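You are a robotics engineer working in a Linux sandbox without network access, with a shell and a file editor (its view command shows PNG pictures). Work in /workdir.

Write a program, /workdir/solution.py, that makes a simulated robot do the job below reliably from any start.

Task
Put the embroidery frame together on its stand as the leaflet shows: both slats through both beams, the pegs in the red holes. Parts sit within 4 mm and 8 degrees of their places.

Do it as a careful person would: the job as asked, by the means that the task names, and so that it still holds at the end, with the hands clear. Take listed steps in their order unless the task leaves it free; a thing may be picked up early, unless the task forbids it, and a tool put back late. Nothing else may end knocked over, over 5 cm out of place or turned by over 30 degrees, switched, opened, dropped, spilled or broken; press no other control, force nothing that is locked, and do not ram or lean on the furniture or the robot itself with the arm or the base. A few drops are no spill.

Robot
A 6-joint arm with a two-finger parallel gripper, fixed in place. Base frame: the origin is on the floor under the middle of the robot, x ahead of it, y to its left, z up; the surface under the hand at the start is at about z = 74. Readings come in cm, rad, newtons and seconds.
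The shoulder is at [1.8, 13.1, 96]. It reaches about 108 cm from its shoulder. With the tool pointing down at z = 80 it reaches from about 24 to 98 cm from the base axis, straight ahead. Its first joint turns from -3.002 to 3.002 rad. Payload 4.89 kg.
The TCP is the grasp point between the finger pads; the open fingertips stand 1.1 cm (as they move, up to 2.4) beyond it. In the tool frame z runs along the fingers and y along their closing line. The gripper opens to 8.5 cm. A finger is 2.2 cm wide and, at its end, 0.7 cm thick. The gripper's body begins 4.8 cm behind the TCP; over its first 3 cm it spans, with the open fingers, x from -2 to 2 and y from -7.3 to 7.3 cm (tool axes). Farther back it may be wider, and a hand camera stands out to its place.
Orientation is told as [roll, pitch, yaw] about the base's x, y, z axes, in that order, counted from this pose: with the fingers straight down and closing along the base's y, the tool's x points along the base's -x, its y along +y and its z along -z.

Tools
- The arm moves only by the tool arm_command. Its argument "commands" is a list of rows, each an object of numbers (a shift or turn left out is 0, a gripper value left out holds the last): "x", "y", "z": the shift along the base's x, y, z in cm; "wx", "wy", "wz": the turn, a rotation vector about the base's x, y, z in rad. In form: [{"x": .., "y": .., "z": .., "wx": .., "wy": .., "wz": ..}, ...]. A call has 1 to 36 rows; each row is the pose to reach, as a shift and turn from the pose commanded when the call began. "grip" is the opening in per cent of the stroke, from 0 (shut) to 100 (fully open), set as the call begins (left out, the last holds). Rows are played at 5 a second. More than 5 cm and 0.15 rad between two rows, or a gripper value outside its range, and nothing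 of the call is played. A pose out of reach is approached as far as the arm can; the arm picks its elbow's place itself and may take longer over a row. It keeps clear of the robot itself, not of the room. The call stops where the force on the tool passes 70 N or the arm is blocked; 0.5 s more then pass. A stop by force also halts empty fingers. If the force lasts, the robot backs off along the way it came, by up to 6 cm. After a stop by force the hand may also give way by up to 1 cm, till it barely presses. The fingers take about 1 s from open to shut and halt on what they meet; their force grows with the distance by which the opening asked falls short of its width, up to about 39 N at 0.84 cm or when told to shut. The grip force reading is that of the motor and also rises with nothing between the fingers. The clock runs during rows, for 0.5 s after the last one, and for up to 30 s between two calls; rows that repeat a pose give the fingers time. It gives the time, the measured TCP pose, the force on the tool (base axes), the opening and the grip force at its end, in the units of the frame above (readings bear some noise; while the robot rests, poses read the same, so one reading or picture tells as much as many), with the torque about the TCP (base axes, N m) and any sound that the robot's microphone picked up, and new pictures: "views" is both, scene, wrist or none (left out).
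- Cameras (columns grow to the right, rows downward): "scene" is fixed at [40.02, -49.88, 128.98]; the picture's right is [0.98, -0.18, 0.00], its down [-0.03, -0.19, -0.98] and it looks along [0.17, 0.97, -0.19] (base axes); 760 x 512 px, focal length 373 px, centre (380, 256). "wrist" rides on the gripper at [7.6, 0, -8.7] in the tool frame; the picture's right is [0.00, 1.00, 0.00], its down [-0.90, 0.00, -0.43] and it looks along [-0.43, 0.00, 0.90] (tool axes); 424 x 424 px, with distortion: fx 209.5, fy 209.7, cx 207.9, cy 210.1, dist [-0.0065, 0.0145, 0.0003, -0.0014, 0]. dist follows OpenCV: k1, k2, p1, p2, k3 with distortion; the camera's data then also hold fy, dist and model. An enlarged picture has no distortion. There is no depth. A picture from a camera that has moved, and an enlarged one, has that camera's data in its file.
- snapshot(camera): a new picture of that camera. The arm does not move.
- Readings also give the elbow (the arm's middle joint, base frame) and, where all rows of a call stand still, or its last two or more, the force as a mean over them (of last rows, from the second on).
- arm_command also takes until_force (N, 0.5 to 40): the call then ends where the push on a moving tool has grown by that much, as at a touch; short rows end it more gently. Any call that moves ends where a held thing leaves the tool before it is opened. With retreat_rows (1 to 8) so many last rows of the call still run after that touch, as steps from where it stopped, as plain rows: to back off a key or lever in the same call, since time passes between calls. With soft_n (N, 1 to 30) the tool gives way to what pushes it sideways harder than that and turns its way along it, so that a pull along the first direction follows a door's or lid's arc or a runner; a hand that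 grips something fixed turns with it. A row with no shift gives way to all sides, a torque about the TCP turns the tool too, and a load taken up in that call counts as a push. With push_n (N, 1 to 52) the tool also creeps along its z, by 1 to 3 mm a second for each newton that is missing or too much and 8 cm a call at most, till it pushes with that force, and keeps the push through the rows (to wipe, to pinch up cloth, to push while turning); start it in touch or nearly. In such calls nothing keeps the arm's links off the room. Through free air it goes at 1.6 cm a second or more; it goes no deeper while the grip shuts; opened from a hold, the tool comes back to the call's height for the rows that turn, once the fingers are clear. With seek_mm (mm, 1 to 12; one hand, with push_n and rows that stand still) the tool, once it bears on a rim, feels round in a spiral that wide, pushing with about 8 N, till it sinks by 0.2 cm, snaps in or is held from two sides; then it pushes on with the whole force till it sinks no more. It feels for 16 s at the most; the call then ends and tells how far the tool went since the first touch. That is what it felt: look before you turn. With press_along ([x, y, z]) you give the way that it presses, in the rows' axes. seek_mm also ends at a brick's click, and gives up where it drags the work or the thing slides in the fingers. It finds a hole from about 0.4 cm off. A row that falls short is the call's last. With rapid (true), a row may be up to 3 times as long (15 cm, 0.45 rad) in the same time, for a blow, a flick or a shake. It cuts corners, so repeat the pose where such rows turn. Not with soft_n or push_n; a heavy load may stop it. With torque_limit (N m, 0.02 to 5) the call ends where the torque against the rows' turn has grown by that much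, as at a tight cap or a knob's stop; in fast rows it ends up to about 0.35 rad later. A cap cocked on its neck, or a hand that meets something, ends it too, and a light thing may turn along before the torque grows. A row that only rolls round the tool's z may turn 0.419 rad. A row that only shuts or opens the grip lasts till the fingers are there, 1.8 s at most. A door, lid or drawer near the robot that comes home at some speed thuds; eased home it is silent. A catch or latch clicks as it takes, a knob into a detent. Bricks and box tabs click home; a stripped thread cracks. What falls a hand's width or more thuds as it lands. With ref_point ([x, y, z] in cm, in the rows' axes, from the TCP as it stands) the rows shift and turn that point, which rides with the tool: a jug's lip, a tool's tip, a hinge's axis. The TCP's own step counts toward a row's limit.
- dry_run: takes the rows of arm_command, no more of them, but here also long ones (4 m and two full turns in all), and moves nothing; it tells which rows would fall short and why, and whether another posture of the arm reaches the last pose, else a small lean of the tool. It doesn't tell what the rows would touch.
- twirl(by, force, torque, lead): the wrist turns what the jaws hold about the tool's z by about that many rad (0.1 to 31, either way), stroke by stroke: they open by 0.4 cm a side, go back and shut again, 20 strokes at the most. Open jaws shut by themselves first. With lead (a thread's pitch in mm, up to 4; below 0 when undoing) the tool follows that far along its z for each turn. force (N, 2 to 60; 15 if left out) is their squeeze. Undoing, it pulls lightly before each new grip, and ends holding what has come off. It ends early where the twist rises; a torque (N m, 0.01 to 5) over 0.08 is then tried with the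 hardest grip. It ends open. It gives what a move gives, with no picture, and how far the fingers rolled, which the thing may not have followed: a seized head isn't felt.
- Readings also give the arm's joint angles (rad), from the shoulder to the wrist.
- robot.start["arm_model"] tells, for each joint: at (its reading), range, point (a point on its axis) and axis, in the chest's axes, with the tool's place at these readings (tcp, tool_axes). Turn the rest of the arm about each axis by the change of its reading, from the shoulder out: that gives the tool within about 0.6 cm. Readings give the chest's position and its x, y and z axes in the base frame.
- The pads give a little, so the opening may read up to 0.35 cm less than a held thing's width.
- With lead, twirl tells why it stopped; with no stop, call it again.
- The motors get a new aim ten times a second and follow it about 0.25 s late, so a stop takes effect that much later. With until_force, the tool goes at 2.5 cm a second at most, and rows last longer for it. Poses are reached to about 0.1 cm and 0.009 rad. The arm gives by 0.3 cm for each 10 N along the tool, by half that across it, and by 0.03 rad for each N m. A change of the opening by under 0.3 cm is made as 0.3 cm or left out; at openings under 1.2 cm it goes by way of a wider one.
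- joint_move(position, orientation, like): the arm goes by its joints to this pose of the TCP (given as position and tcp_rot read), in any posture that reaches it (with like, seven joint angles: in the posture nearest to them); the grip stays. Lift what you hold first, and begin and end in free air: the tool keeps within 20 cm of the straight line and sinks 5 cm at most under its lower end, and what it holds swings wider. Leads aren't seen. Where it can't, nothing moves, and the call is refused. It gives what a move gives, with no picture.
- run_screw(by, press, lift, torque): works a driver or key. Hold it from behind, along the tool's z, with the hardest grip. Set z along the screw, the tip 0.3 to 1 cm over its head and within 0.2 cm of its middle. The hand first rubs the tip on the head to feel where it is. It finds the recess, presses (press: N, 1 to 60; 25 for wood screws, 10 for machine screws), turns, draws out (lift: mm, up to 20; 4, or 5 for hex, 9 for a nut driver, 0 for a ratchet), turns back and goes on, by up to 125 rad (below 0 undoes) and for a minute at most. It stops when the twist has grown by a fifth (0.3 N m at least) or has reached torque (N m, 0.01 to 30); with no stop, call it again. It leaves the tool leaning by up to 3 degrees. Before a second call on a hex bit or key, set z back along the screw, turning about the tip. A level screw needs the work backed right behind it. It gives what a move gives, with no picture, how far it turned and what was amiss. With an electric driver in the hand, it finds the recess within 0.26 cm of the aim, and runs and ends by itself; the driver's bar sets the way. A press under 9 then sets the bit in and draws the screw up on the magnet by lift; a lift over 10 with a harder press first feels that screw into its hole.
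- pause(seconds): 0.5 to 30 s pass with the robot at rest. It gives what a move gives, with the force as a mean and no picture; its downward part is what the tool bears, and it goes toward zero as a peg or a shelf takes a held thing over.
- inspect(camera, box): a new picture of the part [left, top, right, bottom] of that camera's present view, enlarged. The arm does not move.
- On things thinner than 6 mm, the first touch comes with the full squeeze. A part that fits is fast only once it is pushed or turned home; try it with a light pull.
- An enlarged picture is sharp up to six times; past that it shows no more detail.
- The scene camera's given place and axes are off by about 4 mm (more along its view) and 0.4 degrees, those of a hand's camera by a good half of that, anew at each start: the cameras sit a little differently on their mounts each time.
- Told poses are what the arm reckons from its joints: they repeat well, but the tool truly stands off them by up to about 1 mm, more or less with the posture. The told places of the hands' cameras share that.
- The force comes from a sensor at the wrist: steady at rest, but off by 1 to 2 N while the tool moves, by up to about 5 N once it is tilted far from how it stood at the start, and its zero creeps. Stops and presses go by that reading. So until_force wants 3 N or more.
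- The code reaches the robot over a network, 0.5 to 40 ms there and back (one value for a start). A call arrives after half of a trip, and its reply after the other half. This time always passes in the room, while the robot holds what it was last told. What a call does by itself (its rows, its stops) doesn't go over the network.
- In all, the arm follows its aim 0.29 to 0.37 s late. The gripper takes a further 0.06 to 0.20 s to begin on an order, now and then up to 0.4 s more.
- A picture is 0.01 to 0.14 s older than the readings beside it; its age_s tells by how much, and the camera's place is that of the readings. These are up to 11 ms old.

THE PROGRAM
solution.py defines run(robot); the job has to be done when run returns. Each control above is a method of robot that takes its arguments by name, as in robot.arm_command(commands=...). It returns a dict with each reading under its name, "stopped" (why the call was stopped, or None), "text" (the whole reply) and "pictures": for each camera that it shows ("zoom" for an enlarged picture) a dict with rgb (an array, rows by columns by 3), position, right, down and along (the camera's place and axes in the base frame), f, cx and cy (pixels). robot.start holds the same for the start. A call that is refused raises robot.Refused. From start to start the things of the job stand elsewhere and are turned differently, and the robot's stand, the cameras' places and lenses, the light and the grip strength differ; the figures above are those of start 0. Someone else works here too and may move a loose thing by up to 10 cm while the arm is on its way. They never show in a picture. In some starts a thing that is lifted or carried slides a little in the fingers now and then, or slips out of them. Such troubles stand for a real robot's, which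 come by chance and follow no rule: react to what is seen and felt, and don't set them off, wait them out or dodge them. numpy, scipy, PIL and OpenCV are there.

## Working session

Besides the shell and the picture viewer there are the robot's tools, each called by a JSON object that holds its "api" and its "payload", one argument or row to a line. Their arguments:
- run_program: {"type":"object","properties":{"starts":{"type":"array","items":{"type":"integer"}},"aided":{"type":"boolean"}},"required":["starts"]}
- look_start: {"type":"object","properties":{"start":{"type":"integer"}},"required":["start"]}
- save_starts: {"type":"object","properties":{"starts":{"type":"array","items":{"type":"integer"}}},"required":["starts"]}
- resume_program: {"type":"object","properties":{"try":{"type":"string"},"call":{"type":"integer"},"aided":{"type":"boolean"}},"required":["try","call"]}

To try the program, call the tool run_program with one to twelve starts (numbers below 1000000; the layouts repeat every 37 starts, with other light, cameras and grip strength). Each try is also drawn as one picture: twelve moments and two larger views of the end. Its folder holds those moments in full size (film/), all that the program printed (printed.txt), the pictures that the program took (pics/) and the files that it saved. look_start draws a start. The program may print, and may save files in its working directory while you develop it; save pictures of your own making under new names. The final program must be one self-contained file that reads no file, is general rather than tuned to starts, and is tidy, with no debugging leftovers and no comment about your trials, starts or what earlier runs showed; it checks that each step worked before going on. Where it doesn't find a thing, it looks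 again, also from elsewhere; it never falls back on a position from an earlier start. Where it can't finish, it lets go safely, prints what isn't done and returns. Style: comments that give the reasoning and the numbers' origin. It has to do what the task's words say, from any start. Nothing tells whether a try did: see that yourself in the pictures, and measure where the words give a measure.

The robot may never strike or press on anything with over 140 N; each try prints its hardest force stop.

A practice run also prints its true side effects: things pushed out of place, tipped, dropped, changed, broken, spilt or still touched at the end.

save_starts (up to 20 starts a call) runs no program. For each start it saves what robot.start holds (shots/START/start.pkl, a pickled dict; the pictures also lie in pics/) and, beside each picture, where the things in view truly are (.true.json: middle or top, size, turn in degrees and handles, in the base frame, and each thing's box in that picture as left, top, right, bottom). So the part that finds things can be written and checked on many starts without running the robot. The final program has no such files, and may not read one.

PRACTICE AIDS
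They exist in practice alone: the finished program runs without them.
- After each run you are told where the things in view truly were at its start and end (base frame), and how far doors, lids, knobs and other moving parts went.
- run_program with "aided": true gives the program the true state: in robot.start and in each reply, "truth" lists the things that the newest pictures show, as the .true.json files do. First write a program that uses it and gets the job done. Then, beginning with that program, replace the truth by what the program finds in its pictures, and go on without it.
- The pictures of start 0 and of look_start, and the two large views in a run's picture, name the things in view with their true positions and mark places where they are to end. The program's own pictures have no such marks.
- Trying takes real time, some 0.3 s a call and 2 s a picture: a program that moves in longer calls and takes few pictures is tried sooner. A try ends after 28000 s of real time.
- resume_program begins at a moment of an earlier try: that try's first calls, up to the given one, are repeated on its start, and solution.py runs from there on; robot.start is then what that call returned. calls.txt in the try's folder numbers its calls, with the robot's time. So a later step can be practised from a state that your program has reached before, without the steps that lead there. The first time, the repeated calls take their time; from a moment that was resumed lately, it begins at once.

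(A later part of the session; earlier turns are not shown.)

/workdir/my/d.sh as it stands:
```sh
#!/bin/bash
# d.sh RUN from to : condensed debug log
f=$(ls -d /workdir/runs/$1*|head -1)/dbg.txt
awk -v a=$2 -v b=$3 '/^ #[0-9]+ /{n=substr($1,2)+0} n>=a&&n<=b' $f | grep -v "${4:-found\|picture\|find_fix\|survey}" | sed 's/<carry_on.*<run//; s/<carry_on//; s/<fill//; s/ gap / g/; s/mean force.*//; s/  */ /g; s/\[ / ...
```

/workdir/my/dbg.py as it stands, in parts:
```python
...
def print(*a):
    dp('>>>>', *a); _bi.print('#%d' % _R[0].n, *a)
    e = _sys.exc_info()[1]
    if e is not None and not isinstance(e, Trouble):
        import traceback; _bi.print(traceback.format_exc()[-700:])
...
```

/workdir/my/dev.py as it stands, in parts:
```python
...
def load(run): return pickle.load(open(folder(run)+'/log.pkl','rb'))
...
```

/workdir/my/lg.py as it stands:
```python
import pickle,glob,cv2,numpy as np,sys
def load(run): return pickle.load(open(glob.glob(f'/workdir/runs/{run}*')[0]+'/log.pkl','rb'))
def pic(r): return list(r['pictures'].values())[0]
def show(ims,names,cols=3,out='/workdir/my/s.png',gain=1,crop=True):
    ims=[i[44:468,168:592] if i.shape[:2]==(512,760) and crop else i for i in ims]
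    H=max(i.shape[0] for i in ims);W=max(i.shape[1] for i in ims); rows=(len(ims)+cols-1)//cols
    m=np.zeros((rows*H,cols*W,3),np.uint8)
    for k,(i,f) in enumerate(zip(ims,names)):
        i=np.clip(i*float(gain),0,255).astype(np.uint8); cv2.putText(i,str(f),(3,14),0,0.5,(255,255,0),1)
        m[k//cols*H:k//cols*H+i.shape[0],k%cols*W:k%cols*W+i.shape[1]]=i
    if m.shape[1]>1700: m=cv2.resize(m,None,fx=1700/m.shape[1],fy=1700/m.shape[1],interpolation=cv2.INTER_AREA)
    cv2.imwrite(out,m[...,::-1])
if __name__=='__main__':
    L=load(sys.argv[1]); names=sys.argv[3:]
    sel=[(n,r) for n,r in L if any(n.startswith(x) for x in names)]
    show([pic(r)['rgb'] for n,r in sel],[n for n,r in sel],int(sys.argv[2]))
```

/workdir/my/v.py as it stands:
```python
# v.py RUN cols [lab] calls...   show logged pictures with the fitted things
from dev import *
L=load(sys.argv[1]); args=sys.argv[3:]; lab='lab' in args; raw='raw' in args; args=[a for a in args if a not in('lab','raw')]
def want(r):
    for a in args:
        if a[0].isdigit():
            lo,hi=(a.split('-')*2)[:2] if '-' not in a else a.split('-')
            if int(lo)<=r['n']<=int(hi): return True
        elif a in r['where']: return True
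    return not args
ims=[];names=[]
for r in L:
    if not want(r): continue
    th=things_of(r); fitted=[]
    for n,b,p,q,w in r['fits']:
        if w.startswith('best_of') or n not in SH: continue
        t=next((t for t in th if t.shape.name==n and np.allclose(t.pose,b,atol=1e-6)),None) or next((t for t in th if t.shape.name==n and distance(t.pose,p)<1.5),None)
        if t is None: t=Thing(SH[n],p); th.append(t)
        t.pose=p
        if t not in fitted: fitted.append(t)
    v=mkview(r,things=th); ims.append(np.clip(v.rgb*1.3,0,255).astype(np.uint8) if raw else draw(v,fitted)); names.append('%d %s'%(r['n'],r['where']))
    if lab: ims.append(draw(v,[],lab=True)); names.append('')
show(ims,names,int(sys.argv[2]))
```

View /workdir/my/s.png

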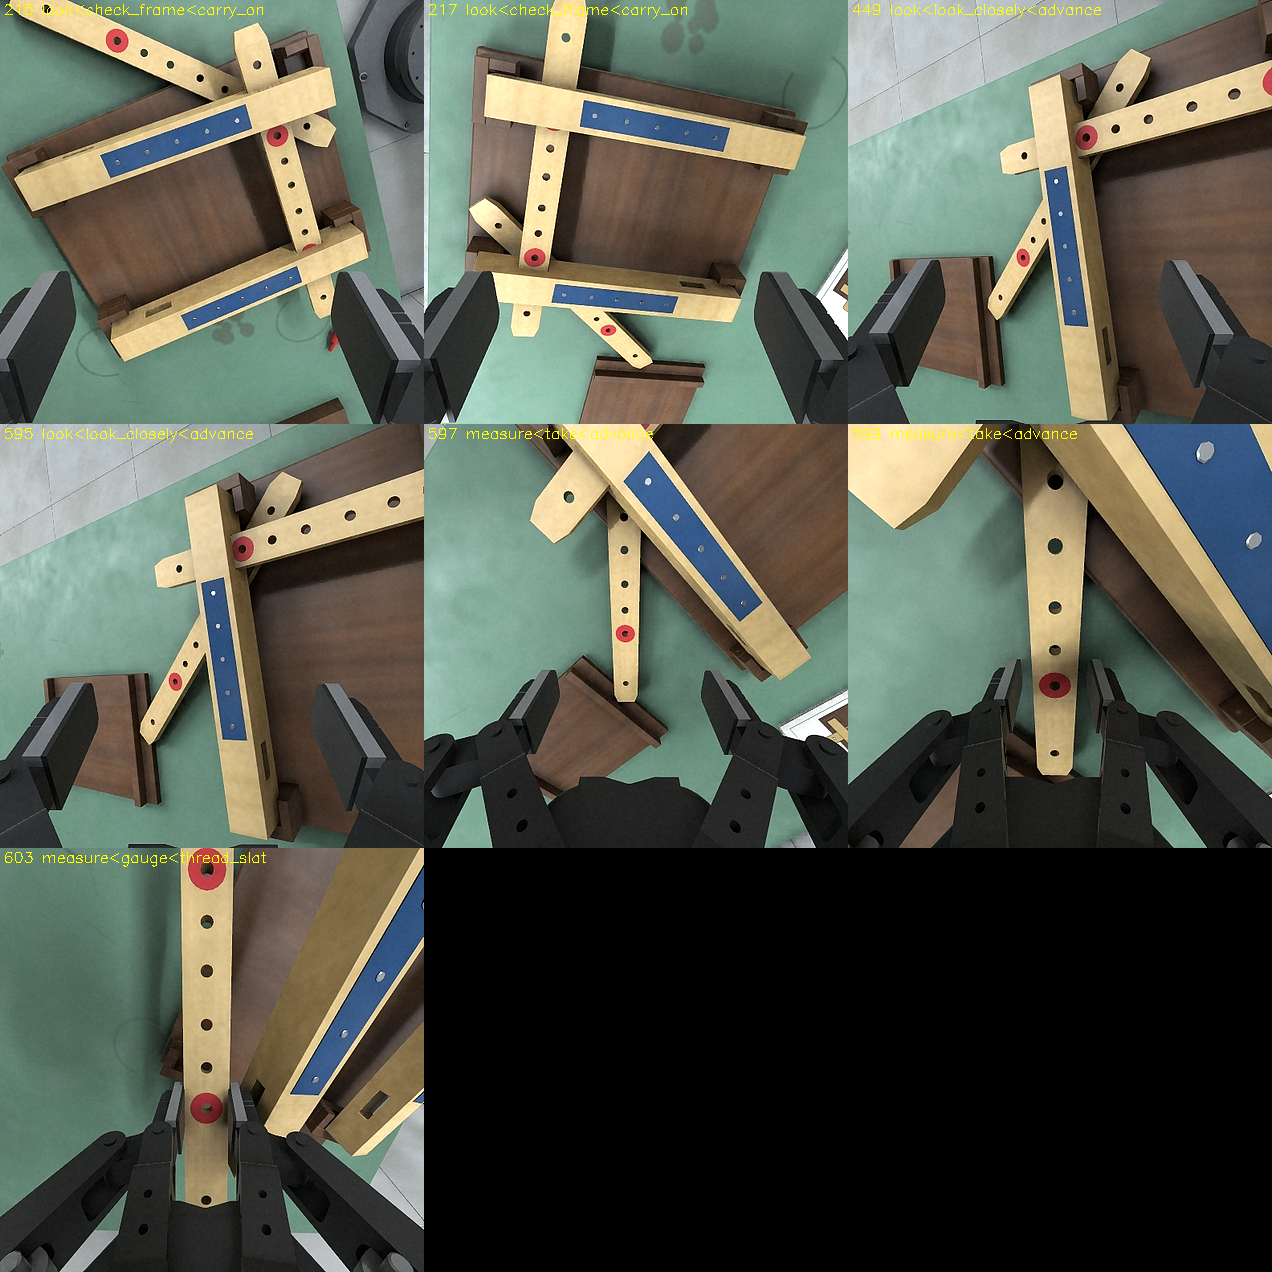

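```bash
cd /workdir; my/d.sh 023_start49 346 356 "picture\|find_fix\|survey\|found\|travel<look\|review\|check_frame" | cut -c1-165; echo ----55; my/d.sh 023_start55 296 420 "picture\|find_fix\|survey\|found\|travel<look\|review" | cut -c1-165 | head -75
```

```text
 #346 t806 close_on<take<advance r2 [39.62, 56.33, 76.54] g1.35 F[-0.3, -0.3, 1.9] 
 in hand off [-0.06 -0.01 0.03] [0. -0.1 -0.35]
 #347 t812 rise<travel<set_peg r22 [39.65, 56.31, 87.0] g1.35 F[-0.2, -0.1, 0.3] 
 #348 t818 travel<set_peg<advance r27 [61.47, 41.17, 89.08] g1.35 F[-1.3, -0.8, 0.2] 
 #349 t820 bring<set_peg<advance r9 [61.48, 41.16, 85.41] g1.35 F[-1.4, -1.2, 1.0] 
 fit measure peg q0.52 [63.12 40.3 82.43] y-104.55 t[-89.48 0.51] moved [0. -0.06 0 ] [0 0 0.24]
 #351 t821 bring<set_peg<advance r2 [61.45, 41.05, 85.05] g1.35 F[-1.0, -1.5, 1.3] 
 #352 t823 bring<set_peg<advance r5 [61.39, 41.15, 84.59] g1.35 F[-2.2, -1.0, 2.2] 
== GREMLIN drops peg [63.03 40.32 81.6 ] y165.91 t[-89.89 0.03]
 #353 t824 bring<set_peg<advance r2 [61.48, 41.11, 84.57] g3.36 F[-1.5, -1.5, 0.5] 
 #354 t826 bring<set_peg<advance r2 [61.48, 41.11, 84.57] g0.00 F[-1.6, -1.2, 0.4] 
>>>> Looking again, for the peg was dropped on purpose.
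 #355 t828 let_go r2 [61.48, 41.11, 84.57] g3.00 F[-1.3, -1.4, 1.0] 
 #356 t829 rise<let_go r4 [61.46, 41.09, 86.02] g3.00 F[-1.3, -1.4, 0.1] 
----55
 #296 t633 travel<take<advance r16 [76.35, 17.88, 85.58] g8.53 F[1.1, 0.6, 1.0] 
 fit measure slat q0.98 [67.32 26.32 77.55] y137.23 t[9.46 -0.23] moved [-0.03 0 0. ] [0. 0 -0.08]
 #298 t638 take<advance r17 [76.38, 17.85, 77.8] g4.28 F[0.9, 0.6, 0.9] 
 fit measure slat q0.95 [67.36 26.36 77.55] y137.20 t[9.46 -0.22] moved [0. -0.05 0 ] [0 0 -0.03]
 #300 t639 close_on<take<advance r2 [76.38, 17.86, 77.8] g2.58 F[0.7, 0.2, 1.0] 
 in hand off [0 -0.1 -0.07] [-0.05 0.31 -0.03]
 #301 t640 bring<enter_slot<thread_slat r31 [76.26, 17.98, 77.91] g2.58 F[0.3, 0.5, 0.6] row 3: TOUCH
 #302 t642 bring<enter_slot<thread_slat r6 [76.06, 18.15, 77.94] g2.58 F[1.1, 0.1, 0.3] row 3: TOUCH
== GREMLIN drops slat [67.04 26.64 77.45] y137.22 t[8.37 -0.34]
 #303 t643 bring<enter_slot<thread_slat r2 [76.08, 18.14, 77.94] g4.59 F[0.6, 0.0, 0.3] 
 #304 t645 bring<enter_slot<thread_slat r2 [76.08, 18.14, 77.94] g2.58 F[0.7, -0.4, 0.8] 
>>>> Looking again, for the slat was dropped on purpose.
 #305 t646 let_go r2 [76.08, 18.14, 77.94] g4.22 F[1.1, -0.4, 0.3] 
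 #306 t650 rise<let_go r17 [76.09, 18.16, 85.59] g4.22 F[1.2, -0.2, 0.5] 
 fit check_frame stand q0.86 [55.75 48.1 74. ] y45.78 t[0 0] moved [-0.2 0.1 0 ] [0. 0 0.07]
 fit check_frame stand q0.87 [55.76 48.07 74. ] y45.71 t[0 0] moved [-0.01 -0.02 0 ] [0. 0 -0.07]
 fit look_closely slat q0.97 [66.97 26.56 77.43] y-42.69 t[-10.25 0.42] moved [0.01 -0.01 -0.13] [0.14 -0.74 -0.06]
 fit look_closely slat q0.98 [66.98 26.55 77.47] y-42.63 t[-9.26 0.72] moved [0. 0 0.04] [0.29 -0.99 0.07]
== take slat at [66.98 26.55 77.47] y137.37 t[9.26 -0.72] cost 4.0 along -12.4 fingers [-0.17 0 -0.98] g4.2 goal [50.12 42.16 79.55] y136.09 t[0. 0]
 #329 t694 travel<take<advance r16 [76.08, 18.09, 85.66] g8.53 F[1.1, 0.2, 0.8] 
 fit measure slat q1.00 [67.02 26.5 77.45] y137.31 t[9.26 -0.71] moved [-0.07 0.01 0 ] [0. 0 -0.06]
 #331 t698 take<advance r17 [76.12, 18.01, 77.71] g4.25 F[1.3, -0.3, 0.6] 
 fit measure slat q0.99 [67.05 26.51 77.45] y137.31 t[9.26 -0.71] moved [-0.01 -0.03 0 ] [0 0 0]
 #333 t699 close_on<take<advance r2 [76.12, 18.01, 77.72] g2.58 F[1.4, -0.2, 1.0] 
 in hand off [0.07 -0.05 0.12] [0 -0.47 0.1 ]
 #334 t701 bring<enter_slot<thread_slat r31 [75.73, 18.38, 77.96] g2.58 F[0.1, -0.4, 0.4] row 4: TOUCH
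 #335 t702 bring<enter_slot<thread_slat r30 [75.42, 18.62, 78.03] g2.58 F[0.1, 0.4, 0.4] row 3: TOUCH
 #336 t703 bring<enter_slot<thread_slat r36 [75.26, 18.8, 78.06] g2.58 F[0.3, 0.4, 0.3] row 4: TOUCH
 fit measure slat q0.97 [66.2 27.21 77.6 ] y137.33 t[8.74 -0.11] moved [-0.04 0.06 0.16] [0.43 -1.08 0.05]
 #338 t704 enter_slot<thread_slat<advance r27 [75.2, 18.84, 78.08] g2.58 F[0.2, 0.8, 0.1] row 3: TOUCH
 #339 t706 enter_slot<thread_slat<advance r27 [74.99, 19.05, 78.03] g2.58 F[0.3, 0.1, -0.7] row 3: TOUCH
 #340 t707 bring<enter_slot<thread_slat r28 [74.68, 19.37, 78.17] g2.58 F[0.7, -0.8, -0.1] row 4: TOUCH
 #341 t708 bring<enter_slot<thread_slat r27 [74.28, 19.69, 78.35] g2.58 F[0.2, 0.2, 1.6] row 4: TOUCH
 #342 t710 bring<enter_slot<thread_slat r36 [74.05, 19.87, 78.42] g2.58 F[1.0, -1.8, 0.7] row 4: TOUCH
 fit measure slat q1.00 [64.94 28.12 77.75] y138.01 t[7.8 0.06] moved [-0.02 0.12 0.2 ] [0.12 -0.95 0.58]
 #344 t711 enter_slot<thread_slat<advance r24 [74.01, 19.91, 78.43] g2.58 F[-0.2, 0.3, 0.0] row 3: TOUCH
 #345 t712 enter_slot<thread_slat<advance r24 [73.73, 20.2, 78.39] g2.65 F[-0.2, 0.4, 0.6] row 3: TOUCH
 #346 t713 bring<enter_slot<thread_slat r25 [73.38, 20.46, 78.51] g2.65 F[-0.4, -0.1, 0.6] row 4: TOUCH
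 #347 t714 bring<enter_slot<thread_slat r24 [73.21, 20.7, 78.65] g2.65 F[-1.8, 0.2, 0.3] row 3: TOUCH
 #348 t716 bring<enter_slot<thread_slat r36 [73.04, 20.79, 78.78] g2.65 F[-0.5, -0.7, 0.4] row 4: TOUCH
 fit measure slat q1.00 [63.95 28.94 77.93] y138.22 t[6.97 -0.13] moved [-0.02 0.12 0.31] [-0.39 -1.46 0.55]
 #350 t717 enter_slot<thread_slat<advance r22 [72.91, 20.88, 78.68] g2.65 F[0.7, -1.4, 1.1] row 3: TOUCH
 #351 t718 enter_slot<thread_slat<advance r21 [72.55, 21.2, 78.67] g2.65 F[-1.2, 0.7, -0.1] row 4: TOUCH
 #352 t719 bring<enter_slot<thread_slat r22 [72.26, 21.51, 78.94] g2.65 F[-1.9, 1.5, 0.2] row 4: TOUCH
 #353 t720 bring<enter_slot<thread_slat r21 [71.99, 21.78, 78.99] g2.65 F[-2.7, 1.9, 0.5] row 3: TOUCH
 #354 t722 bring<enter_slot<thread_slat r36 [71.87, 21.83, 79.08] g2.65 F[0.1, -0.9, -0.2] row 4: TOUCH
 fit measure slat q1.00 [62.85 29.92 78.06] y138.24 t[6.18 -0.51] moved [-0.03 0.04 0.29] [-0.19 -1.33 0.19]
 #356 t723 enter_slot<thread_slat<advance r19 [71.62, 21.99, 78.99] g2.65 F[-1.9, 2.1, 0.5] row 3: TOUCH
 #357 t724 enter_slot<thread_slat<advance r18 [71.48, 22.2, 78.94] g2.65 F[-2.3, 1.2, 0.4] row 3: TOUCH
 #358 t726 bring<enter_slot<thread_slat r19 [71.32, 22.39, 79.28] g2.65 F[-0.3, -0.3, 1.3] row 4: TOUCH
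 #359 t727 bring<enter_slot<thread_slat r19 [70.89, 22.78, 79.35] g2.69 F[-0.4, -1.1, 0.6] row 4: TOUCH
 #360 t728 bring<enter_slot<thread_slat r36 [70.68, 22.88, 79.36] g2.69 F[-0.1, -1.5, 0.7] row 5: TOUCH
 fit measure slat q1.00 [61.74 30.89 78.19] y138.17 t[5.46 -0.85] moved [-0.04 0.19 0.33] [-0.84 -1.57 0.86]
 #362 t730 enter_slot<thread_slat<advance r16 [70.4, 23.09, 79.33] g2.69 F[-2.4, 0.2, 0.5] row 3: TOUCH
 #363 t731 enter_slot<thread_slat<advance r15 [70.25, 23.25, 79.39] g2.69 F[-0.3, -1.1, -0.1] row 4: TOUCH
 #364 t732 bring<enter_slot<thread_slat r16 [69.84, 23.63, 79.59] g2.69 F[-0.9, -0.7, 0.5] row 4: TOUCH
 #365 t733 bring<enter_slot<thread_slat r15 [69.67, 23.86, 79.69] g2.72 F[-0.7, -0.9, -0.1] row 4: TOUCH
 #366 t735 bring<enter_slot<thread_slat r36 [69.32, 24.08, 79.77] g2.72 F[-1.5, 0.3, 0.5] row 5: TOUCH
 fit measure slat q0.99 [60.46 32.04 78.49] y138.00 t[4.9 -1.43] moved [-0.05 0.23 0.25] [-0.73 -1.11 1.07]
 #368 t736 enter_slot<thread_slat<advance r12 [69.24, 24.21, 79.74] g2.69 F[-0.2, -1.8, 0.3] row 3: TOUCH
 #369 t738 enter_slot<thread_slat<advance r12 [68.16, 25.14, 79.64] g2.69 F[-3.1, 0.1, -0.4] row 5: TOUCH
 #370 t739 bring<enter_slot<thread_slat r11 [67.88, 25.46, 80.09] g2.69 F[-3.0, 1.0, 0.1] row 4: TOUCH
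 #371 t740 bring<enter_slot<thread_slat r10 [67.66, 25.64, 80.2] g2.72 F[-1.8, -0.2, 0.3] row 3: TOUCH
 #372 t742 bring<enter_slot<thread_slat r28 [67.51, 25.74, 80.26] g2.72 F[0.2, -1.7, 0.4] row 4: TOUCH
 fit measure slat q1.00 [58.87 33.67 78.75] y137.26 t[3.74 -1.48] moved [-0.07 0.03 0.48] [-0.96 -2.29 0.14]
 #374 t743 enter_slot<thread_slat<advance r8 [67.41, 25.83, 80.19] g2.72 F[-1.3, -0.9, 0.4] row 3: TOUCH
 #375 t744 enter_slot<thread_slat<advance r8 [67.18, 26.03, 80.29] g2.72 F[-3.5, 1.0, 0.5] row 3: TOUCH
>>>> Looking again, for the slat does not go into its slot.
 #376 t750 bring<let_go r30 [77.68, 16.51, 79.39] g2.65 F[1.4, 1.1, -0.3] 
 #377 t755 rise<let_go r17 [77.65, 16.5, 87.37] g2.65 F[2.1, -0.3, -0.1] 
 #378 t763 travel<lay_by<let_go r36 [47.57, 56.05, 87.25] g2.58 F[0.3, -0.3, 0.5] 
 #379 t765 bring<lay_by<let_go r7 [47.58, 56.08, 84.61] g2.58 F[0.0, 0.0, 2.4] 
 #380 t768 bring<lay_by<let_go r11 [47.56, 56.08, 83.54] g2.58 F[-0.4, 0.5, 3.0] 
 #381 t769 release<lay_by<let_go r2 [47.56, 56.05, 83.44] g3.60 F[0.3, 1.2, 0.9] 
 #382 t770 let_go r2 [47.56, 56.05, 83.44] g3.60 F[0.2, 0.8, 0.9] 
```

View /workdir/runs/023_start55/film.png

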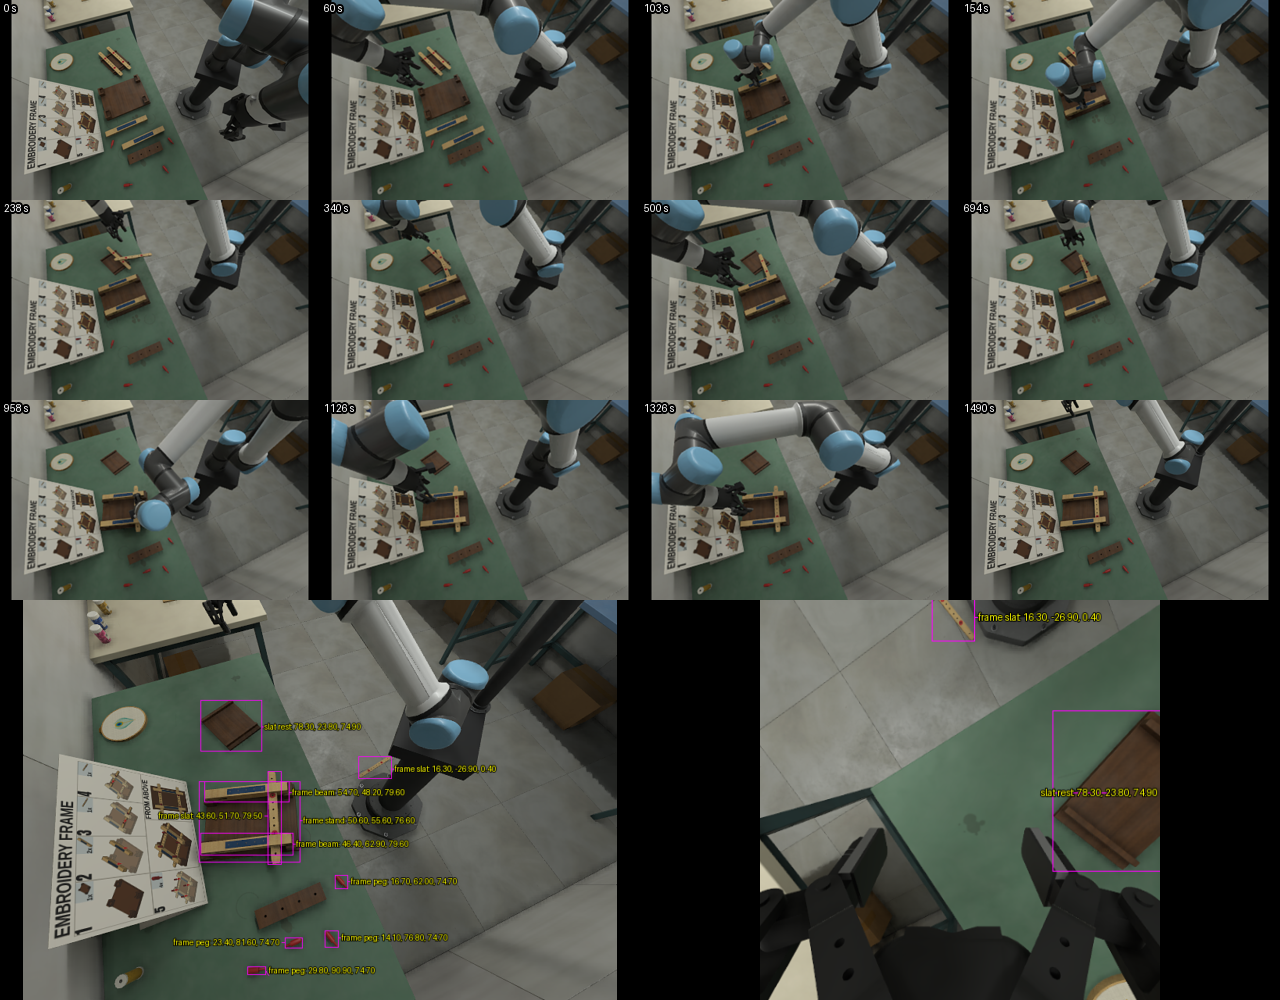

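```bash
cd /workdir; my/d.sh 023_start48 126 226 "picture\|find_fix\|survey\|found\|travel<look\|review" | cut -c1-165 | head -22; echo ---- 56; my/d.sh 023_start56 84 196 "picture\|find_fix\|survey\|found\|travel<look\|review\|check_frame" | cut -c1-165 | head -60; cd my; python - <<'EOF'
from dev import *
for run in ('023_start48','023_start56'):
    print([(r['n'],r['where'].split('<')[1]) for r in load(run) if 130<r['n']<200 and 'survey' not in r['where']])
EOF
```

```text
 #126 t291 bring<thread_slat<advance r13 [73.51, 13.17, 81.11] g2.60 F[-0.6, -0.2, 0.3] 
 fit measure slat q1.00 [63.68 20.69 79.52] y142.68 t[-0.09 0.37] moved [0. 0 0] [0.14 0 0 ]
 #128 t292 bring<enter_slot<thread_slat r2 [73.52, 13.16, 81.09] g2.60 F[-0.7, -0.5, -0.4] 
 #129 t293 bring<enter_slot<thread_slat r2 [73.54, 13.26, 81.19] g2.60 F[-0.5, -0.2, -0.4] 
 #130 t295 bring<enter_slot<thread_slat r5 [72.88, 13.71, 81.17] g2.60 F[-0.1, -0.4, -0.1] 
== GREMLIN drops slat [63.05 21.24 79.59] y142.68 t[-0.03 -0.15]
 #131 t296 bring<enter_slot<thread_slat r2 [72.8, 13.73, 81.16] g4.63 F[0.1, -0.5, -0.3] 
 #132 t298 bring<enter_slot<thread_slat r2 [72.8, 13.73, 81.16] g0.00 F[-0.1, -0.4, 0.2] 
>>>> Looking again, for the slat was dropped on purpose.
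 #133 t300 let_go r2 [72.8, 13.73, 81.16] g4.20 F[-0.5, -0.4, -0.3] 
 #134 t302 rise<let_go r10 [72.81, 13.78, 85.64] g4.20 F[-0.8, -0.1, -0.4] 
 fit check_frame stand q0.80 [48.15 42.82 74. ] y52.32 t[0 0] moved [-0.01 0 0 ] [0 0 -0.04]
 fit check_frame stand q0.86 [48.12 42.86 74. ] y52.42 t[0 0] moved [0.02 0.06 0 ] [0. 0 0.1]
 fit look_closely slat q0.03 [63.25 22.27 76.3 ] y-39.26 t[0 0] moved [0. 0.1 0 ] [0 0 0.43]
 fit look_closely slat q0.04 [63.49 22.22 76.3 ] y-42.75 t[0 0] moved [0.22 0.11 0 ] [0 0 -3.49]
 fit look_closely slat q0.98 [62.96 21.24 78.15] y142.80 t[4.34 0.53] moved [0. 0 -0.01] [0.2 0.06 -0.01]
 fit look_closely slat q0.97 [62.96 21.23 78.19] y142.75 t[4.61 0.5 ] moved [-0.01 0.01 0.05] [-0.03 -0.27 -0.04]
 fit look_closely slat q0.00 [71.63 14.33 74.4 ] y125.54 t[0 0] moved [0. 0 0.] [0 0 0.]
 fit look_closely slat q0.00 [71.63 14.33 74.4 ] y125.54 t[0 0] moved [0. 0 0.] [0 0 0]
 fit look_closely slat q0.00 [71.63 14.33 74.4 ] y125.54 t[0 0] moved [0. 0 0.] [0 0 0]
 fit look_closely slat q0.00 [71.63 14.33 74.4 ] y125.54 t[0 0] moved [0. 0 0.] [0. 0 0]
 fit look_closely slat q0.97 [62.93 21.24 78.18] y-37.22 t[-5.24 0.01] moved [0 0 0] [0 -0.14 -0.01]
---- 56
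 #84 t194 rise<travel<thread_slat r20 [69.39, 30.62, 86.91] g2.59 F[-0.2, 0.2, -0.5] 
 #85 t201 travel<thread_slat<advance r29 [81.39, 17.33, 86.84] g2.59 F[-0.4, 0.4, -0.1] 
 fit measure slat q1.00 [72.75 26.22 85.33] y134.22 t[0. 0.11] moved [0.01 -0.03 0.06] [0.17 -0.23 -0.33]
 #87 t204 bring<thread_slat<advance r13 [81.44, 17.36, 81.06] g2.59 F[0.1, 0.1, -0.1] 
 fit measure slat q1.00 [72.8 26.26 79.57] y134.25 t[0.08 0.11] moved [0. 0 0.02] [-0.01 -0.07 0.03]
 #89 t206 bring<enter_slot<thread_slat r2 [81.43, 17.36, 81.07] g2.59 F[-0.4, 0.2, -0.1] 
== GREMLIN drops slat [72.79 26.26 79.58] y134.25 t[0.08 0.11]
 #90 t207 bring<enter_slot<thread_slat r2 [81.44, 17.36, 81.07] g4.63 F[-0.3, 0.4, 0.3] 
 #91 t209 bring<enter_slot<thread_slat r2 [81.43, 17.36, 81.07] g0.00 F[-0.3, 0.3, 0.4] 
>>>> Looking again, for the slat was dropped on purpose.
 #92 t211 let_go r2 [81.43, 17.36, 81.07] g4.20 F[-0.6, 0.3, 0.4] 
 #93 t214 rise<let_go r11 [81.43, 17.35, 85.58] g4.20 F[-0.1, 0.4, -0.1] 
 fit look_closely slat q0.97 [74.02 16.48 76.3 ] y-38.96 t[0 0] moved [0.04 -0.04 0 ] [0 0 0.17]
== take slat at [74.02 16.48 76.3 ] y-38.96 t[0 0] cost 1.1 along -12.4 fingers [0. 0 -1.] g4.2 goal [54.81 44.73 79.55] y134.32 t[0. 0]
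 #112 t258 travel<take<advance r24 [64.39, 24.3, 85.53] g8.52 F[0.2, 0.0, 0.5] 
 fit measure slat q0.96 [74.03 16.52 76.3 ] y-39.10 t[0 0] moved [-0.02 0.04 0 ] [0. 0 -0.14]
 #114 t263 take<advance r17 [64.39, 24.38, 77.82] g4.15 F[-0.1, 0.1, 0.7] 
 fit measure slat q0.96 [73.98 16.51 76.3 ] y-39.16 t[0 0] moved [-0.04 -0.04 0 ] [0. 0 -0.05]
 #116 t265 close_on<take<advance r2 [64.39, 24.38, 77.84] g2.59 F[0.3, -0.1, 1.1] 
 in hand off [0 -0.08 -0.06] [0 0.11 -0.16]
 #117 t269 rise<travel<thread_slat r20 [64.45, 24.36, 86.88] g2.59 F[-0.3, 0.4, -0.2] 
 #118 t276 travel<thread_slat<advance r29 [81.52, 17.38, 86.86] g2.59 F[-0.3, 0.5, 0.2] 
 fit measure slat q1.00 [72.79 26.19 85.27] y134.79 t[-0.2 0.6] moved [0 0.05 -0.03] [0.6 0.09 0.05]
 #120 t279 bring<thread_slat<advance r13 [81.52, 17.39, 81.09] g2.59 F[-0.2, 0.5, 0.3] 
 fit measure slat q1.00 [72.88 26.28 79.47] y134.32 t[-0.29 0.39] moved [0 0.01 -0.02] [0.42 0.09 0.05]
 #122 t281 bring<enter_slot<thread_slat r2 [81.53, 17.38, 81.07] g2.59 F[-0.4, 0.2, 0.1] 
 #123 t282 bring<enter_slot<thread_slat r2 [81.45, 17.34, 81.15] g2.59 F[-0.1, -0.3, -0.1] 
 #124 t285 bring<enter_slot<thread_slat r12 [79.76, 19.13, 81.11] g2.59 F[0.2, 0.0, -0.1] 
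 fit measure slat q1.00 [71.14 28.05 79.56] y134.20 t[0.03 0.24] moved [0 0 0.] [0.14 -0.04 0 ]
 #126 t292 bring<enter_slot<thread_slat r30 [69.7, 29.45, 81.07] g2.59 F[0.4, -0.1, 0.0] 
 #127 t293 bring<enter_slot<thread_slat r2 [69.7, 29.45, 81.07] g2.59 F[0.4, 0.2, 0.1] 
 #128 t296 bring<enter_slot<thread_slat r12 [67.88, 31.19, 81.12] g2.59 F[0.4, -0.3, 0.6] 
 fit measure slat q0.99 [59.26 40.11 79.63] y134.13 t[0.47 0.58] moved [0. -0.01 0.06] [0.34 -0.44 -0.07]
 #130 t299 bring<thread_slat<advance r14 [63.48, 35.87, 81.15] g2.59 F[-0.1, 0.0, 0.5] 
 fit measure slat q0.98 [54.87 44.79 79.69] y134.17 t[0.51 -0.5 ] moved [0. -0.01 0.09] [-0.28 -0.33 -0.08]
 #132 t301 bring<thread_slat<advance r2 [63.49, 35.87, 81.15] g2.59 F[-0.3, 0.1, 0.4] 
 #133 t302 release<advance r2 [63.48, 35.87, 81.15] g3.55 F[0.1, 0.0, 0.6] 
 fit look_closely slat q1.00 [72.88 26.09 76.3 ] y-45.59 t[0 0] moved [-0.02 -0.01 0 ] [0 0 0.02]
== take slat at [72.88 26.09 76.3 ] y-45.59 t[0 0] cost 2.4 along -6.0 fingers [0. 0 -1.] g4.2 goal [66.42 55.98 79.55] y-45.85 t[0. 0]
 #141 t328 travel<take<advance r22 [68.73, 30.37, 85.53] g8.52 F[-0.2, -0.3, 0.9] 
 fit measure slat q1.00 [72.86 26.12 76.3 ] y-45.62 t[0 0] moved [-0.04 0 0 ] [0 0 -0.03]
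 #143 t332 take<advance r17 [68.71, 30.37, 77.83] g4.15 F[-0.4, 0.2, 0.4] 
 fit measure slat q0.99 [72.84 26.11 76.3 ] y-45.64 t[0 0] moved [-0.01 -0.02 0 ] [0 0 -0.02]
 #145 t334 close_on<take<advance r2 [68.71, 30.37, 77.83] g2.59 F[-0.3, 0.1, 0.8] 
 in hand off [-0.07 -0.04 -0.03] [-0.17 0.11 -0.12]
 #146 t339 rise<travel<thread_slat r20 [68.7, 30.41, 86.87] g2.59 F[0.0, 0.2, -2.1] 
 #147 t343 travel<thread_slat<advance r17 [44.35, 78.72, 86.86] g2.59 F[-0.4, -0.3, 0.1] 
 fit measure slat q1.00 [48.5 74.46 84.97] y-45.69 t[-3.09 0.03] moved [0.03 0.02 -0.33] [0.2 2.87 0.01]
 #149 t346 bring<thread_slat<advance r13 [44.28, 78.86, 81.04] g2.59 F[-0.3, 0.1, 0.6] 
 fit measure slat q1.00 [48.5 74.52 79.5 ] y-45.71 t[0.12 -0.31] moved [0.01 0 0.02] [-0.07 -0.06 -0.01]
 #151 t347 bring<enter_slot<thread_slat r2 [44.29, 78.86, 81.06] g2.59 F[-0.5, -0.2, 0.4] 
 #152 t348 bring<enter_slot<thread_slat r2 [44.17, 78.85, 81.06] g2.59 F[0.0, -0.1, 0.4] 
 #153 t350 bring<enter_slot<thread_slat r12 [44.79, 78.13, 81.06] g2.59 F[-0.4, 0.0, 0.2] row 7: TOUCH
 fit measure slat q1.00 [49.01 73.79 79.51] y-45.68 t[0.01 -0.28] moved [0. 0 -0.01] [0.04 0.11 0.04]
 #155 t352 enter_slot<thread_slat<advance r3 [44.04, 78.83, 81.05] g2.59 F[-0.1, -0.6, -0.1] 
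 #156 t353 bring<enter_slot<thread_slat r2 [44.19, 78.87, 81.05] g2.59 F[-0.1, -0.4, -0.1] 
 #157 t354 bring<enter_slot<thread_slat r2 [44.19, 78.88, 81.07] g2.59 F[-0.2, -0.3, -0.1] 
 #158 t357 bring<enter_slot<thread_slat r12 [45.91, 77.03, 81.03] g2.59 F[-0.8, -0.2, 0.0] 
 fit measure slat q1.00 [50.14 72.66 79.6 ] y-45.90 t[1.01 -0.06] moved [0. 0 0] [-0.07 0.03 -0.01]
 #160 t363 bring<enter_slot<thread_slat r30 [53.96, 68.73, 81.04] g2.59 F[-0.1, -1.1, -1.6] row 26: TOUCH
[(148, 'check_frame'), (150, 'check_frame'), (152, 'scan'), (154, 'scan'), (156, 'look_closely'), (158, 'look_closely'), (160, 'scan'), (162, 'look_closely'), (164, 'look_closely'), (166, 'scan'), (168, 'look_closely'), (170, 'look_closely'), (172, 'scan'), (174, 'look_closely'), (176, 'look_closely'), (178, 'scan'), (180, 'look_closely'), (182, 'look_closely'), (184, 'scan'), (186, 'look_closely'), (188, 'look_closely'), (190, 'scan'), (192, 'look_closely'), (194, 'look_closely'), (196, 'scan'), (198, 'look_closely')]
[(131, 'gauge'), (136, 'check_frame'), (138, 'check_frame'), (140, 'scan'), (142, 'take'), (144, 'take'), (148, 'gauge'), (150, 'gauge'), (154, 'gauge'), (159, 'gauge'), (163, 'gauge'), (169, 'gauge'), (189, 'check_frame'), (191, 'check_frame'), (193, 'check_frame')]
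```

```bash
cd /workdir; my/d.sh 023_start56 160 196 "picture\|find_fix\|survey\|found\|travel<look\|review\|check_frame" | cut -c1-165 | head -30; cd my; python v.py 023_start56 3 raw 138 150 154 159 163 189; cp s.png s1.png; python v.py 023_start48 3 raw 154 156 158 166 168 170
```

```text
 #160 t363 bring<enter_slot<thread_slat r30 [53.96, 68.73, 81.04] g2.59 F[-0.1, -1.1, -1.6] row 26: TOUCH
 #161 t364 bring<enter_slot<thread_slat r7 [54.32, 68.46, 81.07] g2.59 F[0.4, -0.3, -1.7] row 4: TOUCH
 #162 t365 bring<enter_slot<thread_slat r22 [54.59, 68.19, 81.06] g2.59 F[-0.4, -0.1, -0.8] row 5: TOUCH
 fit measure slat q0.91 [58.8 63.85 79.76] y-45.91 t[2.26 0.25] moved [-0.02 -0.01 0.21] [0.19 -1.99 -0.12]
 #164 t367 enter_slot<thread_slat<advance r5 [54.66, 68.09, 81.03] g2.59 F[3.3, -1.5, -0.8] row 3: TOUCH
 #165 t368 enter_slot<thread_slat<advance r5 [54.9, 67.85, 81.04] g2.59 F[2.6, -1.7, -0.9] row 3: TOUCH
 #166 t369 bring<enter_slot<thread_slat r5 [55.08, 67.67, 81.06] g2.59 F[2.3, -2.1, -0.8] row 4: TOUCH
 #167 t370 bring<enter_slot<thread_slat r4 [55.33, 67.45, 81.13] g2.59 F[2.8, -2.6, -0.7] row 4: TOUCH
 #168 t372 bring<enter_slot<thread_slat r16 [55.42, 67.4, 81.14] g2.59 F[-0.2, 0.2, 0.1] row 5: TOUCH
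 fit measure slat q0.83 [59.56 63.06 79.76] y-46.34 t[1.59 -0.01] moved [-0.02 -0.02 0.06] [-0.14 -0.65 -0.21]
>>>> Looking again, for the stand is not where it was.
 #170 t379 bring<let_go r33 [44.41, 78.86, 80.72] g2.59 F[0.0, -0.6, 0.2] 
 #171 t383 rise<let_go r14 [44.41, 78.91, 86.93] g2.59 F[-0.2, -0.2, -0.5] 
 #172 t388 let_go r22 [44.37, 78.93, 77.77] g2.59 F[-0.3, -0.4, 1.3] row 21: TOUCH
 #173 t389 let_go r4 [44.41, 78.94, 77.77] g2.59 F[0.0, -0.3, 1.1] row 3: TOUCH
 #174 t390 release<let_go r2 [44.41, 78.94, 77.78] g3.55 F[-0.6, -0.1, 0.7] 
 #175 t394 rise<let_go r17 [44.4, 78.9, 85.64] g3.55 F[-0.5, -0.1, 0.5] 
>>>> Looking again, for a beam does not sit in its place.
```

View /workdir/my/s1.png

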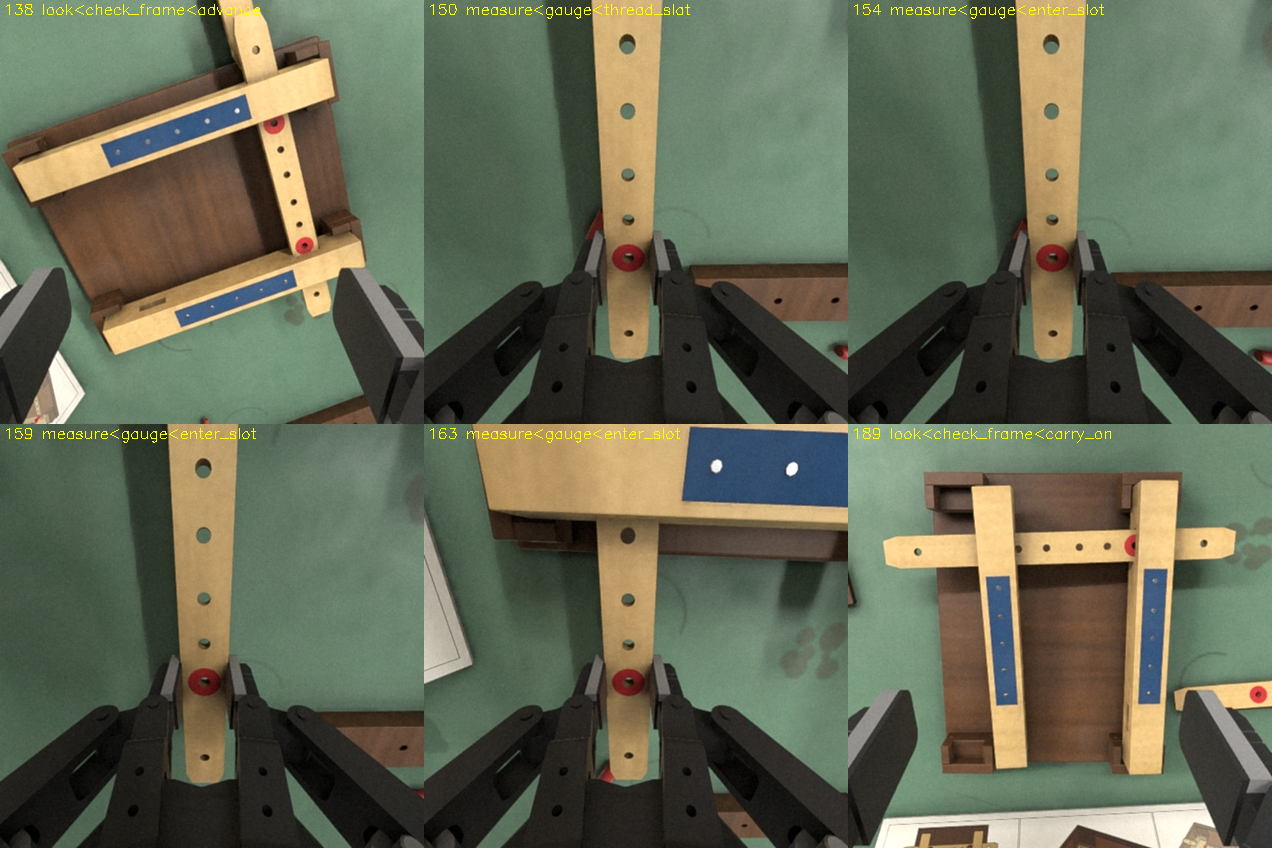

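View /workdir/my/s.png

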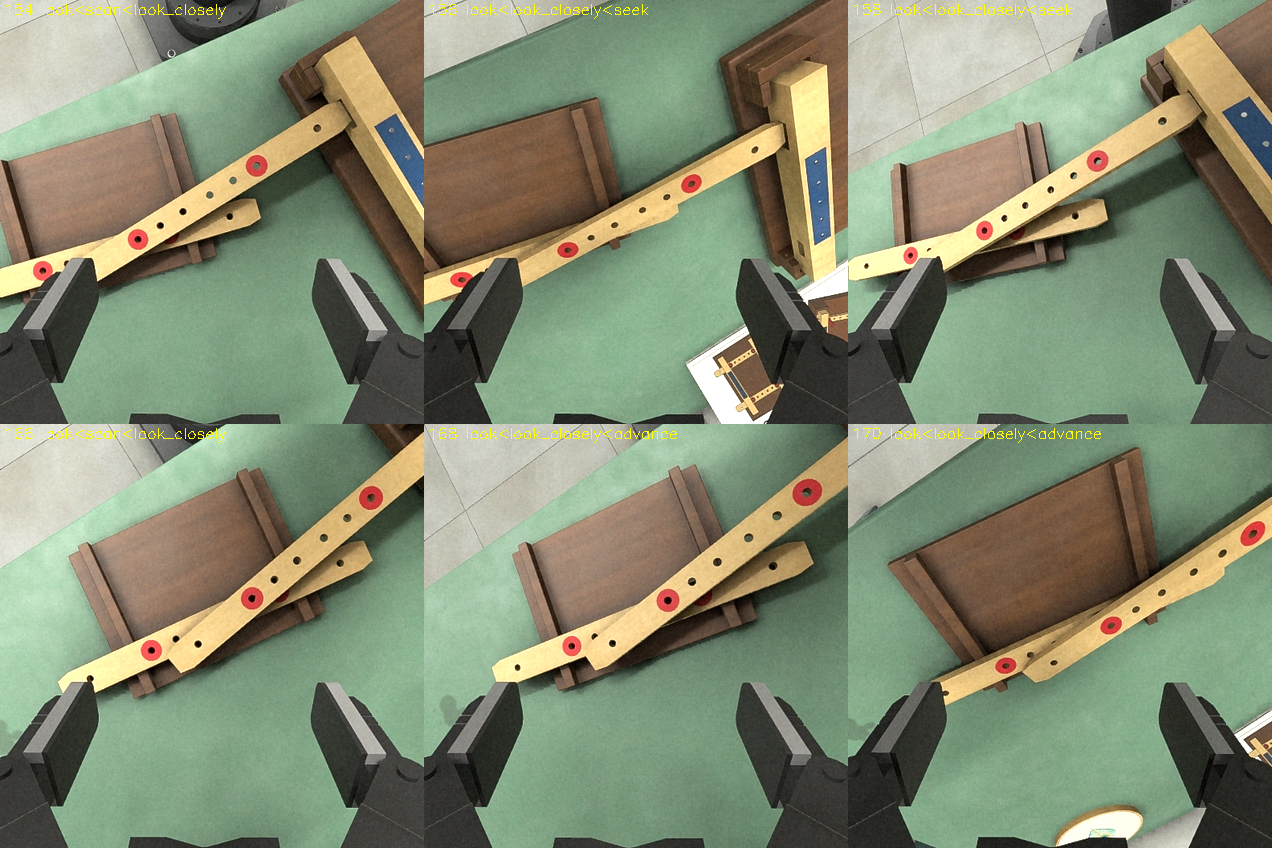

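```bash
cd /workdir; my/d.sh 023_start56 196 400 "picture\|find_fix\|survey\|found\|travel<look\|review slat\|check_frame\|look_closely\|measure\|in hand\|take<adv\|let_go" | grep -v "review.* t\[-\?0.\? -\?0.\?\]" | awk '/review/{n++; if(n%3)next} {print}' | cut -c1-165 | head -64
```

```text
== take beam at [64.95 45.59 79.46] y-137.40 t[6.68 2.93] cost 0.0 along 0.0 fingers [0. 0 -1.] g4.6 goal [67.33 42.41 79.55] y41.03 t[0. 0]
 #219 t490 rise<travel<lay_beam r18 [65.03, 45.75, 89.67] g3.00 F[-0.3, -0.3, -3.1] 
 #220 t497 travel<lay_beam<advance r29 [67.31, 42.33, 88.13] g3.00 F[-0.4, -0.3, -2.7] 
 #221 t499 bring<lay_beam<advance r7 [67.29, 42.39, 85.19] g3.00 F[-0.7, -0.2, -2.7] 
 #223 t500 bring<lay_beam<advance r4 [67.24, 42.27, 83.97] g3.00 F[-0.1, -0.5, -2.9] 
 #224 t503 bring<lay_beam<advance r10 [67.22, 42.29, 83.0] g3.00 F[-0.2, 0.0, -2.9] 
 #225 t505 lay_beam<advance r9 [67.58, 42.63, 83.03] g3.00 F[-0.4, -0.1, -3.1] row 8: TOUCH
== GREMLIN drops beam [67.46 42.53 80.84] y40.89 t[-3.01 0.17]
 #226 t506 lay_beam<advance r2 [67.58, 42.63, 83.03] g5.04 F[-0.3, -0.1, 0.5] 
 #227 t508 lay_beam<advance r2 [67.67, 42.53, 83.12] g3.17 F[2.4, -1.4, 2.6] 
>>>> Looking again, for the beam was dropped on purpose.
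 fit review beam q0.91 [67.41 42.45 80.26] y39.78 t[-1.9 8.4] moved [0.12 -0.04 0.71] [8.42 1.8 -1.39]
 fit review beam q0.04 [56.43 54.8 79.41] y44.80 t[0.88 0.47] moved [-0.05 -0.42 -0.14] [0.5 -0.87 3.74]
>>>> Looking again, for a beam does not sit in its place.
== take beam at [67.39 42.5 80.27] y39.85 t[-1.75 9.92] cost 0.0 along 0.0 fingers [0. 0 -1.] g4.6 goal [67.29 42.41 79.55] y40.98 t[0 0]
 #273 t614 bring<lay_beam<advance r7 [67.35, 42.44, 83.17] g3.00 F[-0.3, 0.3, -3.3] 
 #275 t615 bring<lay_beam<advance r3 [67.22, 42.33, 83.97] g3.00 F[-0.3, 0.2, -2.9] 
 #276 t618 bring<lay_beam<advance r10 [67.19, 42.3, 82.91] g3.00 F[-0.1, -0.2, -2.5] 
 #277 t620 lay_beam<advance r9 [67.57, 42.67, 82.92] g3.00 F[-0.2, -0.6, -3.3] row 7: TOUCH
 #278 t622 lay_beam<advance r8 [67.46, 42.54, 82.38] g3.00 F[-0.8, -0.4, -2.8] row 8: TOUCH
 #279 t624 bring<lay_beam<advance r13 [67.43, 42.53, 81.72] g3.00 F[-0.7, -0.3, -1.8] row 9: TOUCH
 #280 t626 release<advance r2 [67.46, 42.54, 81.74] g4.04 F[-0.7, -0.3, 0.7] 
 fit review beam q0.89 [67.59 42.34 79.8 ] y41.17 t[0.05 10.37] moved [0.14 -0.22 0.25] [10.37 -0.05 0.07]
 fit review beam q0.04 [56.72 55.66 79.18] y42.73 t[-3.55 -0.12] moved [0.71 0.07 -0.37] [-0.17 3.55 1.61]
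>>>> Looking again, for a beam does not sit in its place.
== take beam at [67.62 42.34 79.87] y41.11 t[-0.08 10.09] cost 0.0 along 0.0 fingers [0. 0 -1.] g4.6 goal [67.33 42.38 79.55] y41.12 t[0. 0]
 #315 t712 bring<lay_beam<advance r7 [67.41, 42.43, 83.32] g3.00 F[-0.3, -0.4, -3.7] 
 #317 t713 bring<lay_beam<advance r3 [67.25, 42.37, 84.07] g3.00 F[-0.3, 0.1, -4.0] 
 #318 t716 bring<lay_beam<advance r10 [67.23, 42.37, 83.01] g3.00 F[-0.1, 0.0, -3.0] 
 #319 t718 lay_beam<advance r9 [67.65, 42.66, 83.06] g3.00 F[-0.4, 0.2, -3.3] row 7: TOUCH
 #320 t720 lay_beam<advance r8 [67.51, 42.51, 82.35] g3.00 F[-0.3, 0.0, -3.0] 
 #321 t722 bring<lay_beam<advance r12 [67.51, 42.52, 81.81] g3.00 F[-0.3, -0.7, -2.0] row 9: TOUCH
 #322 t724 release<advance r2 [67.52, 42.53, 81.81] g4.04 F[0.2, -0.1, 0.5] 
 fit review beam q0.90 [67.63 42.34 79.87] y41.24 t[0.02 10.67] moved [0.14 -0.26 0.32] [10.67 -0.01 0.08]
 fit review beam q0.06 [57.06 55.86 78.7 ] y45.79 t[-4.22 1.05] moved [1.09 -0.01 -0.85] [0.88 4.26 4.57]
>>>> Looking again, for a beam does not sit in its place.
== take beam at [67.66 42.32 79.84] y41.19 t[-0.13 10.34] cost 0.0 along 0.0 fingers [0. 0 -1.] g4.6 goal [67.36 42.45 79.55] y41.14 t[0. 0]
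 #355 t801 bring<lay_beam<advance r7 [67.39, 42.5, 83.25] g3.00 F[0.0, 0.1, -3.5] 
 #357 t802 bring<lay_beam<advance r3 [67.25, 42.38, 84.02] g3.00 F[0.2, -0.1, -3.1] 
 #358 t805 bring<lay_beam<advance r10 [67.24, 42.42, 82.98] g3.00 F[0.5, 0.2, -2.9] 
 #359 t806 lay_beam<advance r9 [67.62, 42.68, 82.92] g3.00 F[-0.2, -0.1, -3.3] row 7: TOUCH
 #360 t809 lay_beam<advance r8 [67.51, 42.57, 82.27] g3.00 F[-0.8, -0.3, -3.5] 
 #361 t810 bring<lay_beam<advance r3 [67.48, 42.58, 82.06] g3.00 F[0.2, -0.4, -2.9] 
== GREMLIN drops beam [67.46 42.53 79.91] y41.17 t[-0.17 -0.21]
 #362 t811 bring<lay_beam<advance r2 [67.48, 42.58, 82.06] g5.04 F[0.2, 0.2, -0.1] 
 #363 t813 bring<lay_beam<advance r2 [67.58, 42.45, 82.12] g3.08 F[1.8, -2.0, 0.9] 
>>>> Looking again, for the beam was dropped on purpose.
 fit review beam q0.92 [67.68 42.29 79.83] y41.18 t[-0.03 8.49] moved [0.13 -0.31 0.28] [8.49 0.03 -0.02]
== take beam at [67.64 42.3 79.86] y41.08 t[-0.01 9.55] cost 0.0 along 0.0 fingers [0. 0 -1.] g4.6 goal [67.38 42.43 79.55] y41.20 t[0 0]
 #393 t881 bring<lay_beam<advance r6 [67.41, 42.43, 83.43] g3.00 F[-0.3, 0.0, -3.8] 
 #395 t882 bring<lay_beam<advance r3 [67.31, 42.35, 84.16] g3.00 F[-0.1, 0.1, -3.5] 
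 #396 t885 bring<lay_beam<advance r10 [67.32, 42.34, 83.17] g3.00 F[0.0, 0.0, -2.9] 
 #397 t887 lay_beam<advance r9 [67.6, 42.65, 83.15] g3.00 F[-0.5, -0.5, -3.3] row 7: TOUCH
 #398 t889 lay_beam<advance r8 [67.51, 42.52, 82.52] g3.00 F[-1.1, -0.8, -2.3] 
 #399 t891 bring<lay_beam<advance r13 [67.49, 42.51, 81.93] g3.00 F[-0.2, -0.2, -2.3] row 8: TOUCH
 #400 t893 release<advance r2 [67.5, 42.51, 81.94] g4.04 F[-0.3, 0.2, 0.4] 
```

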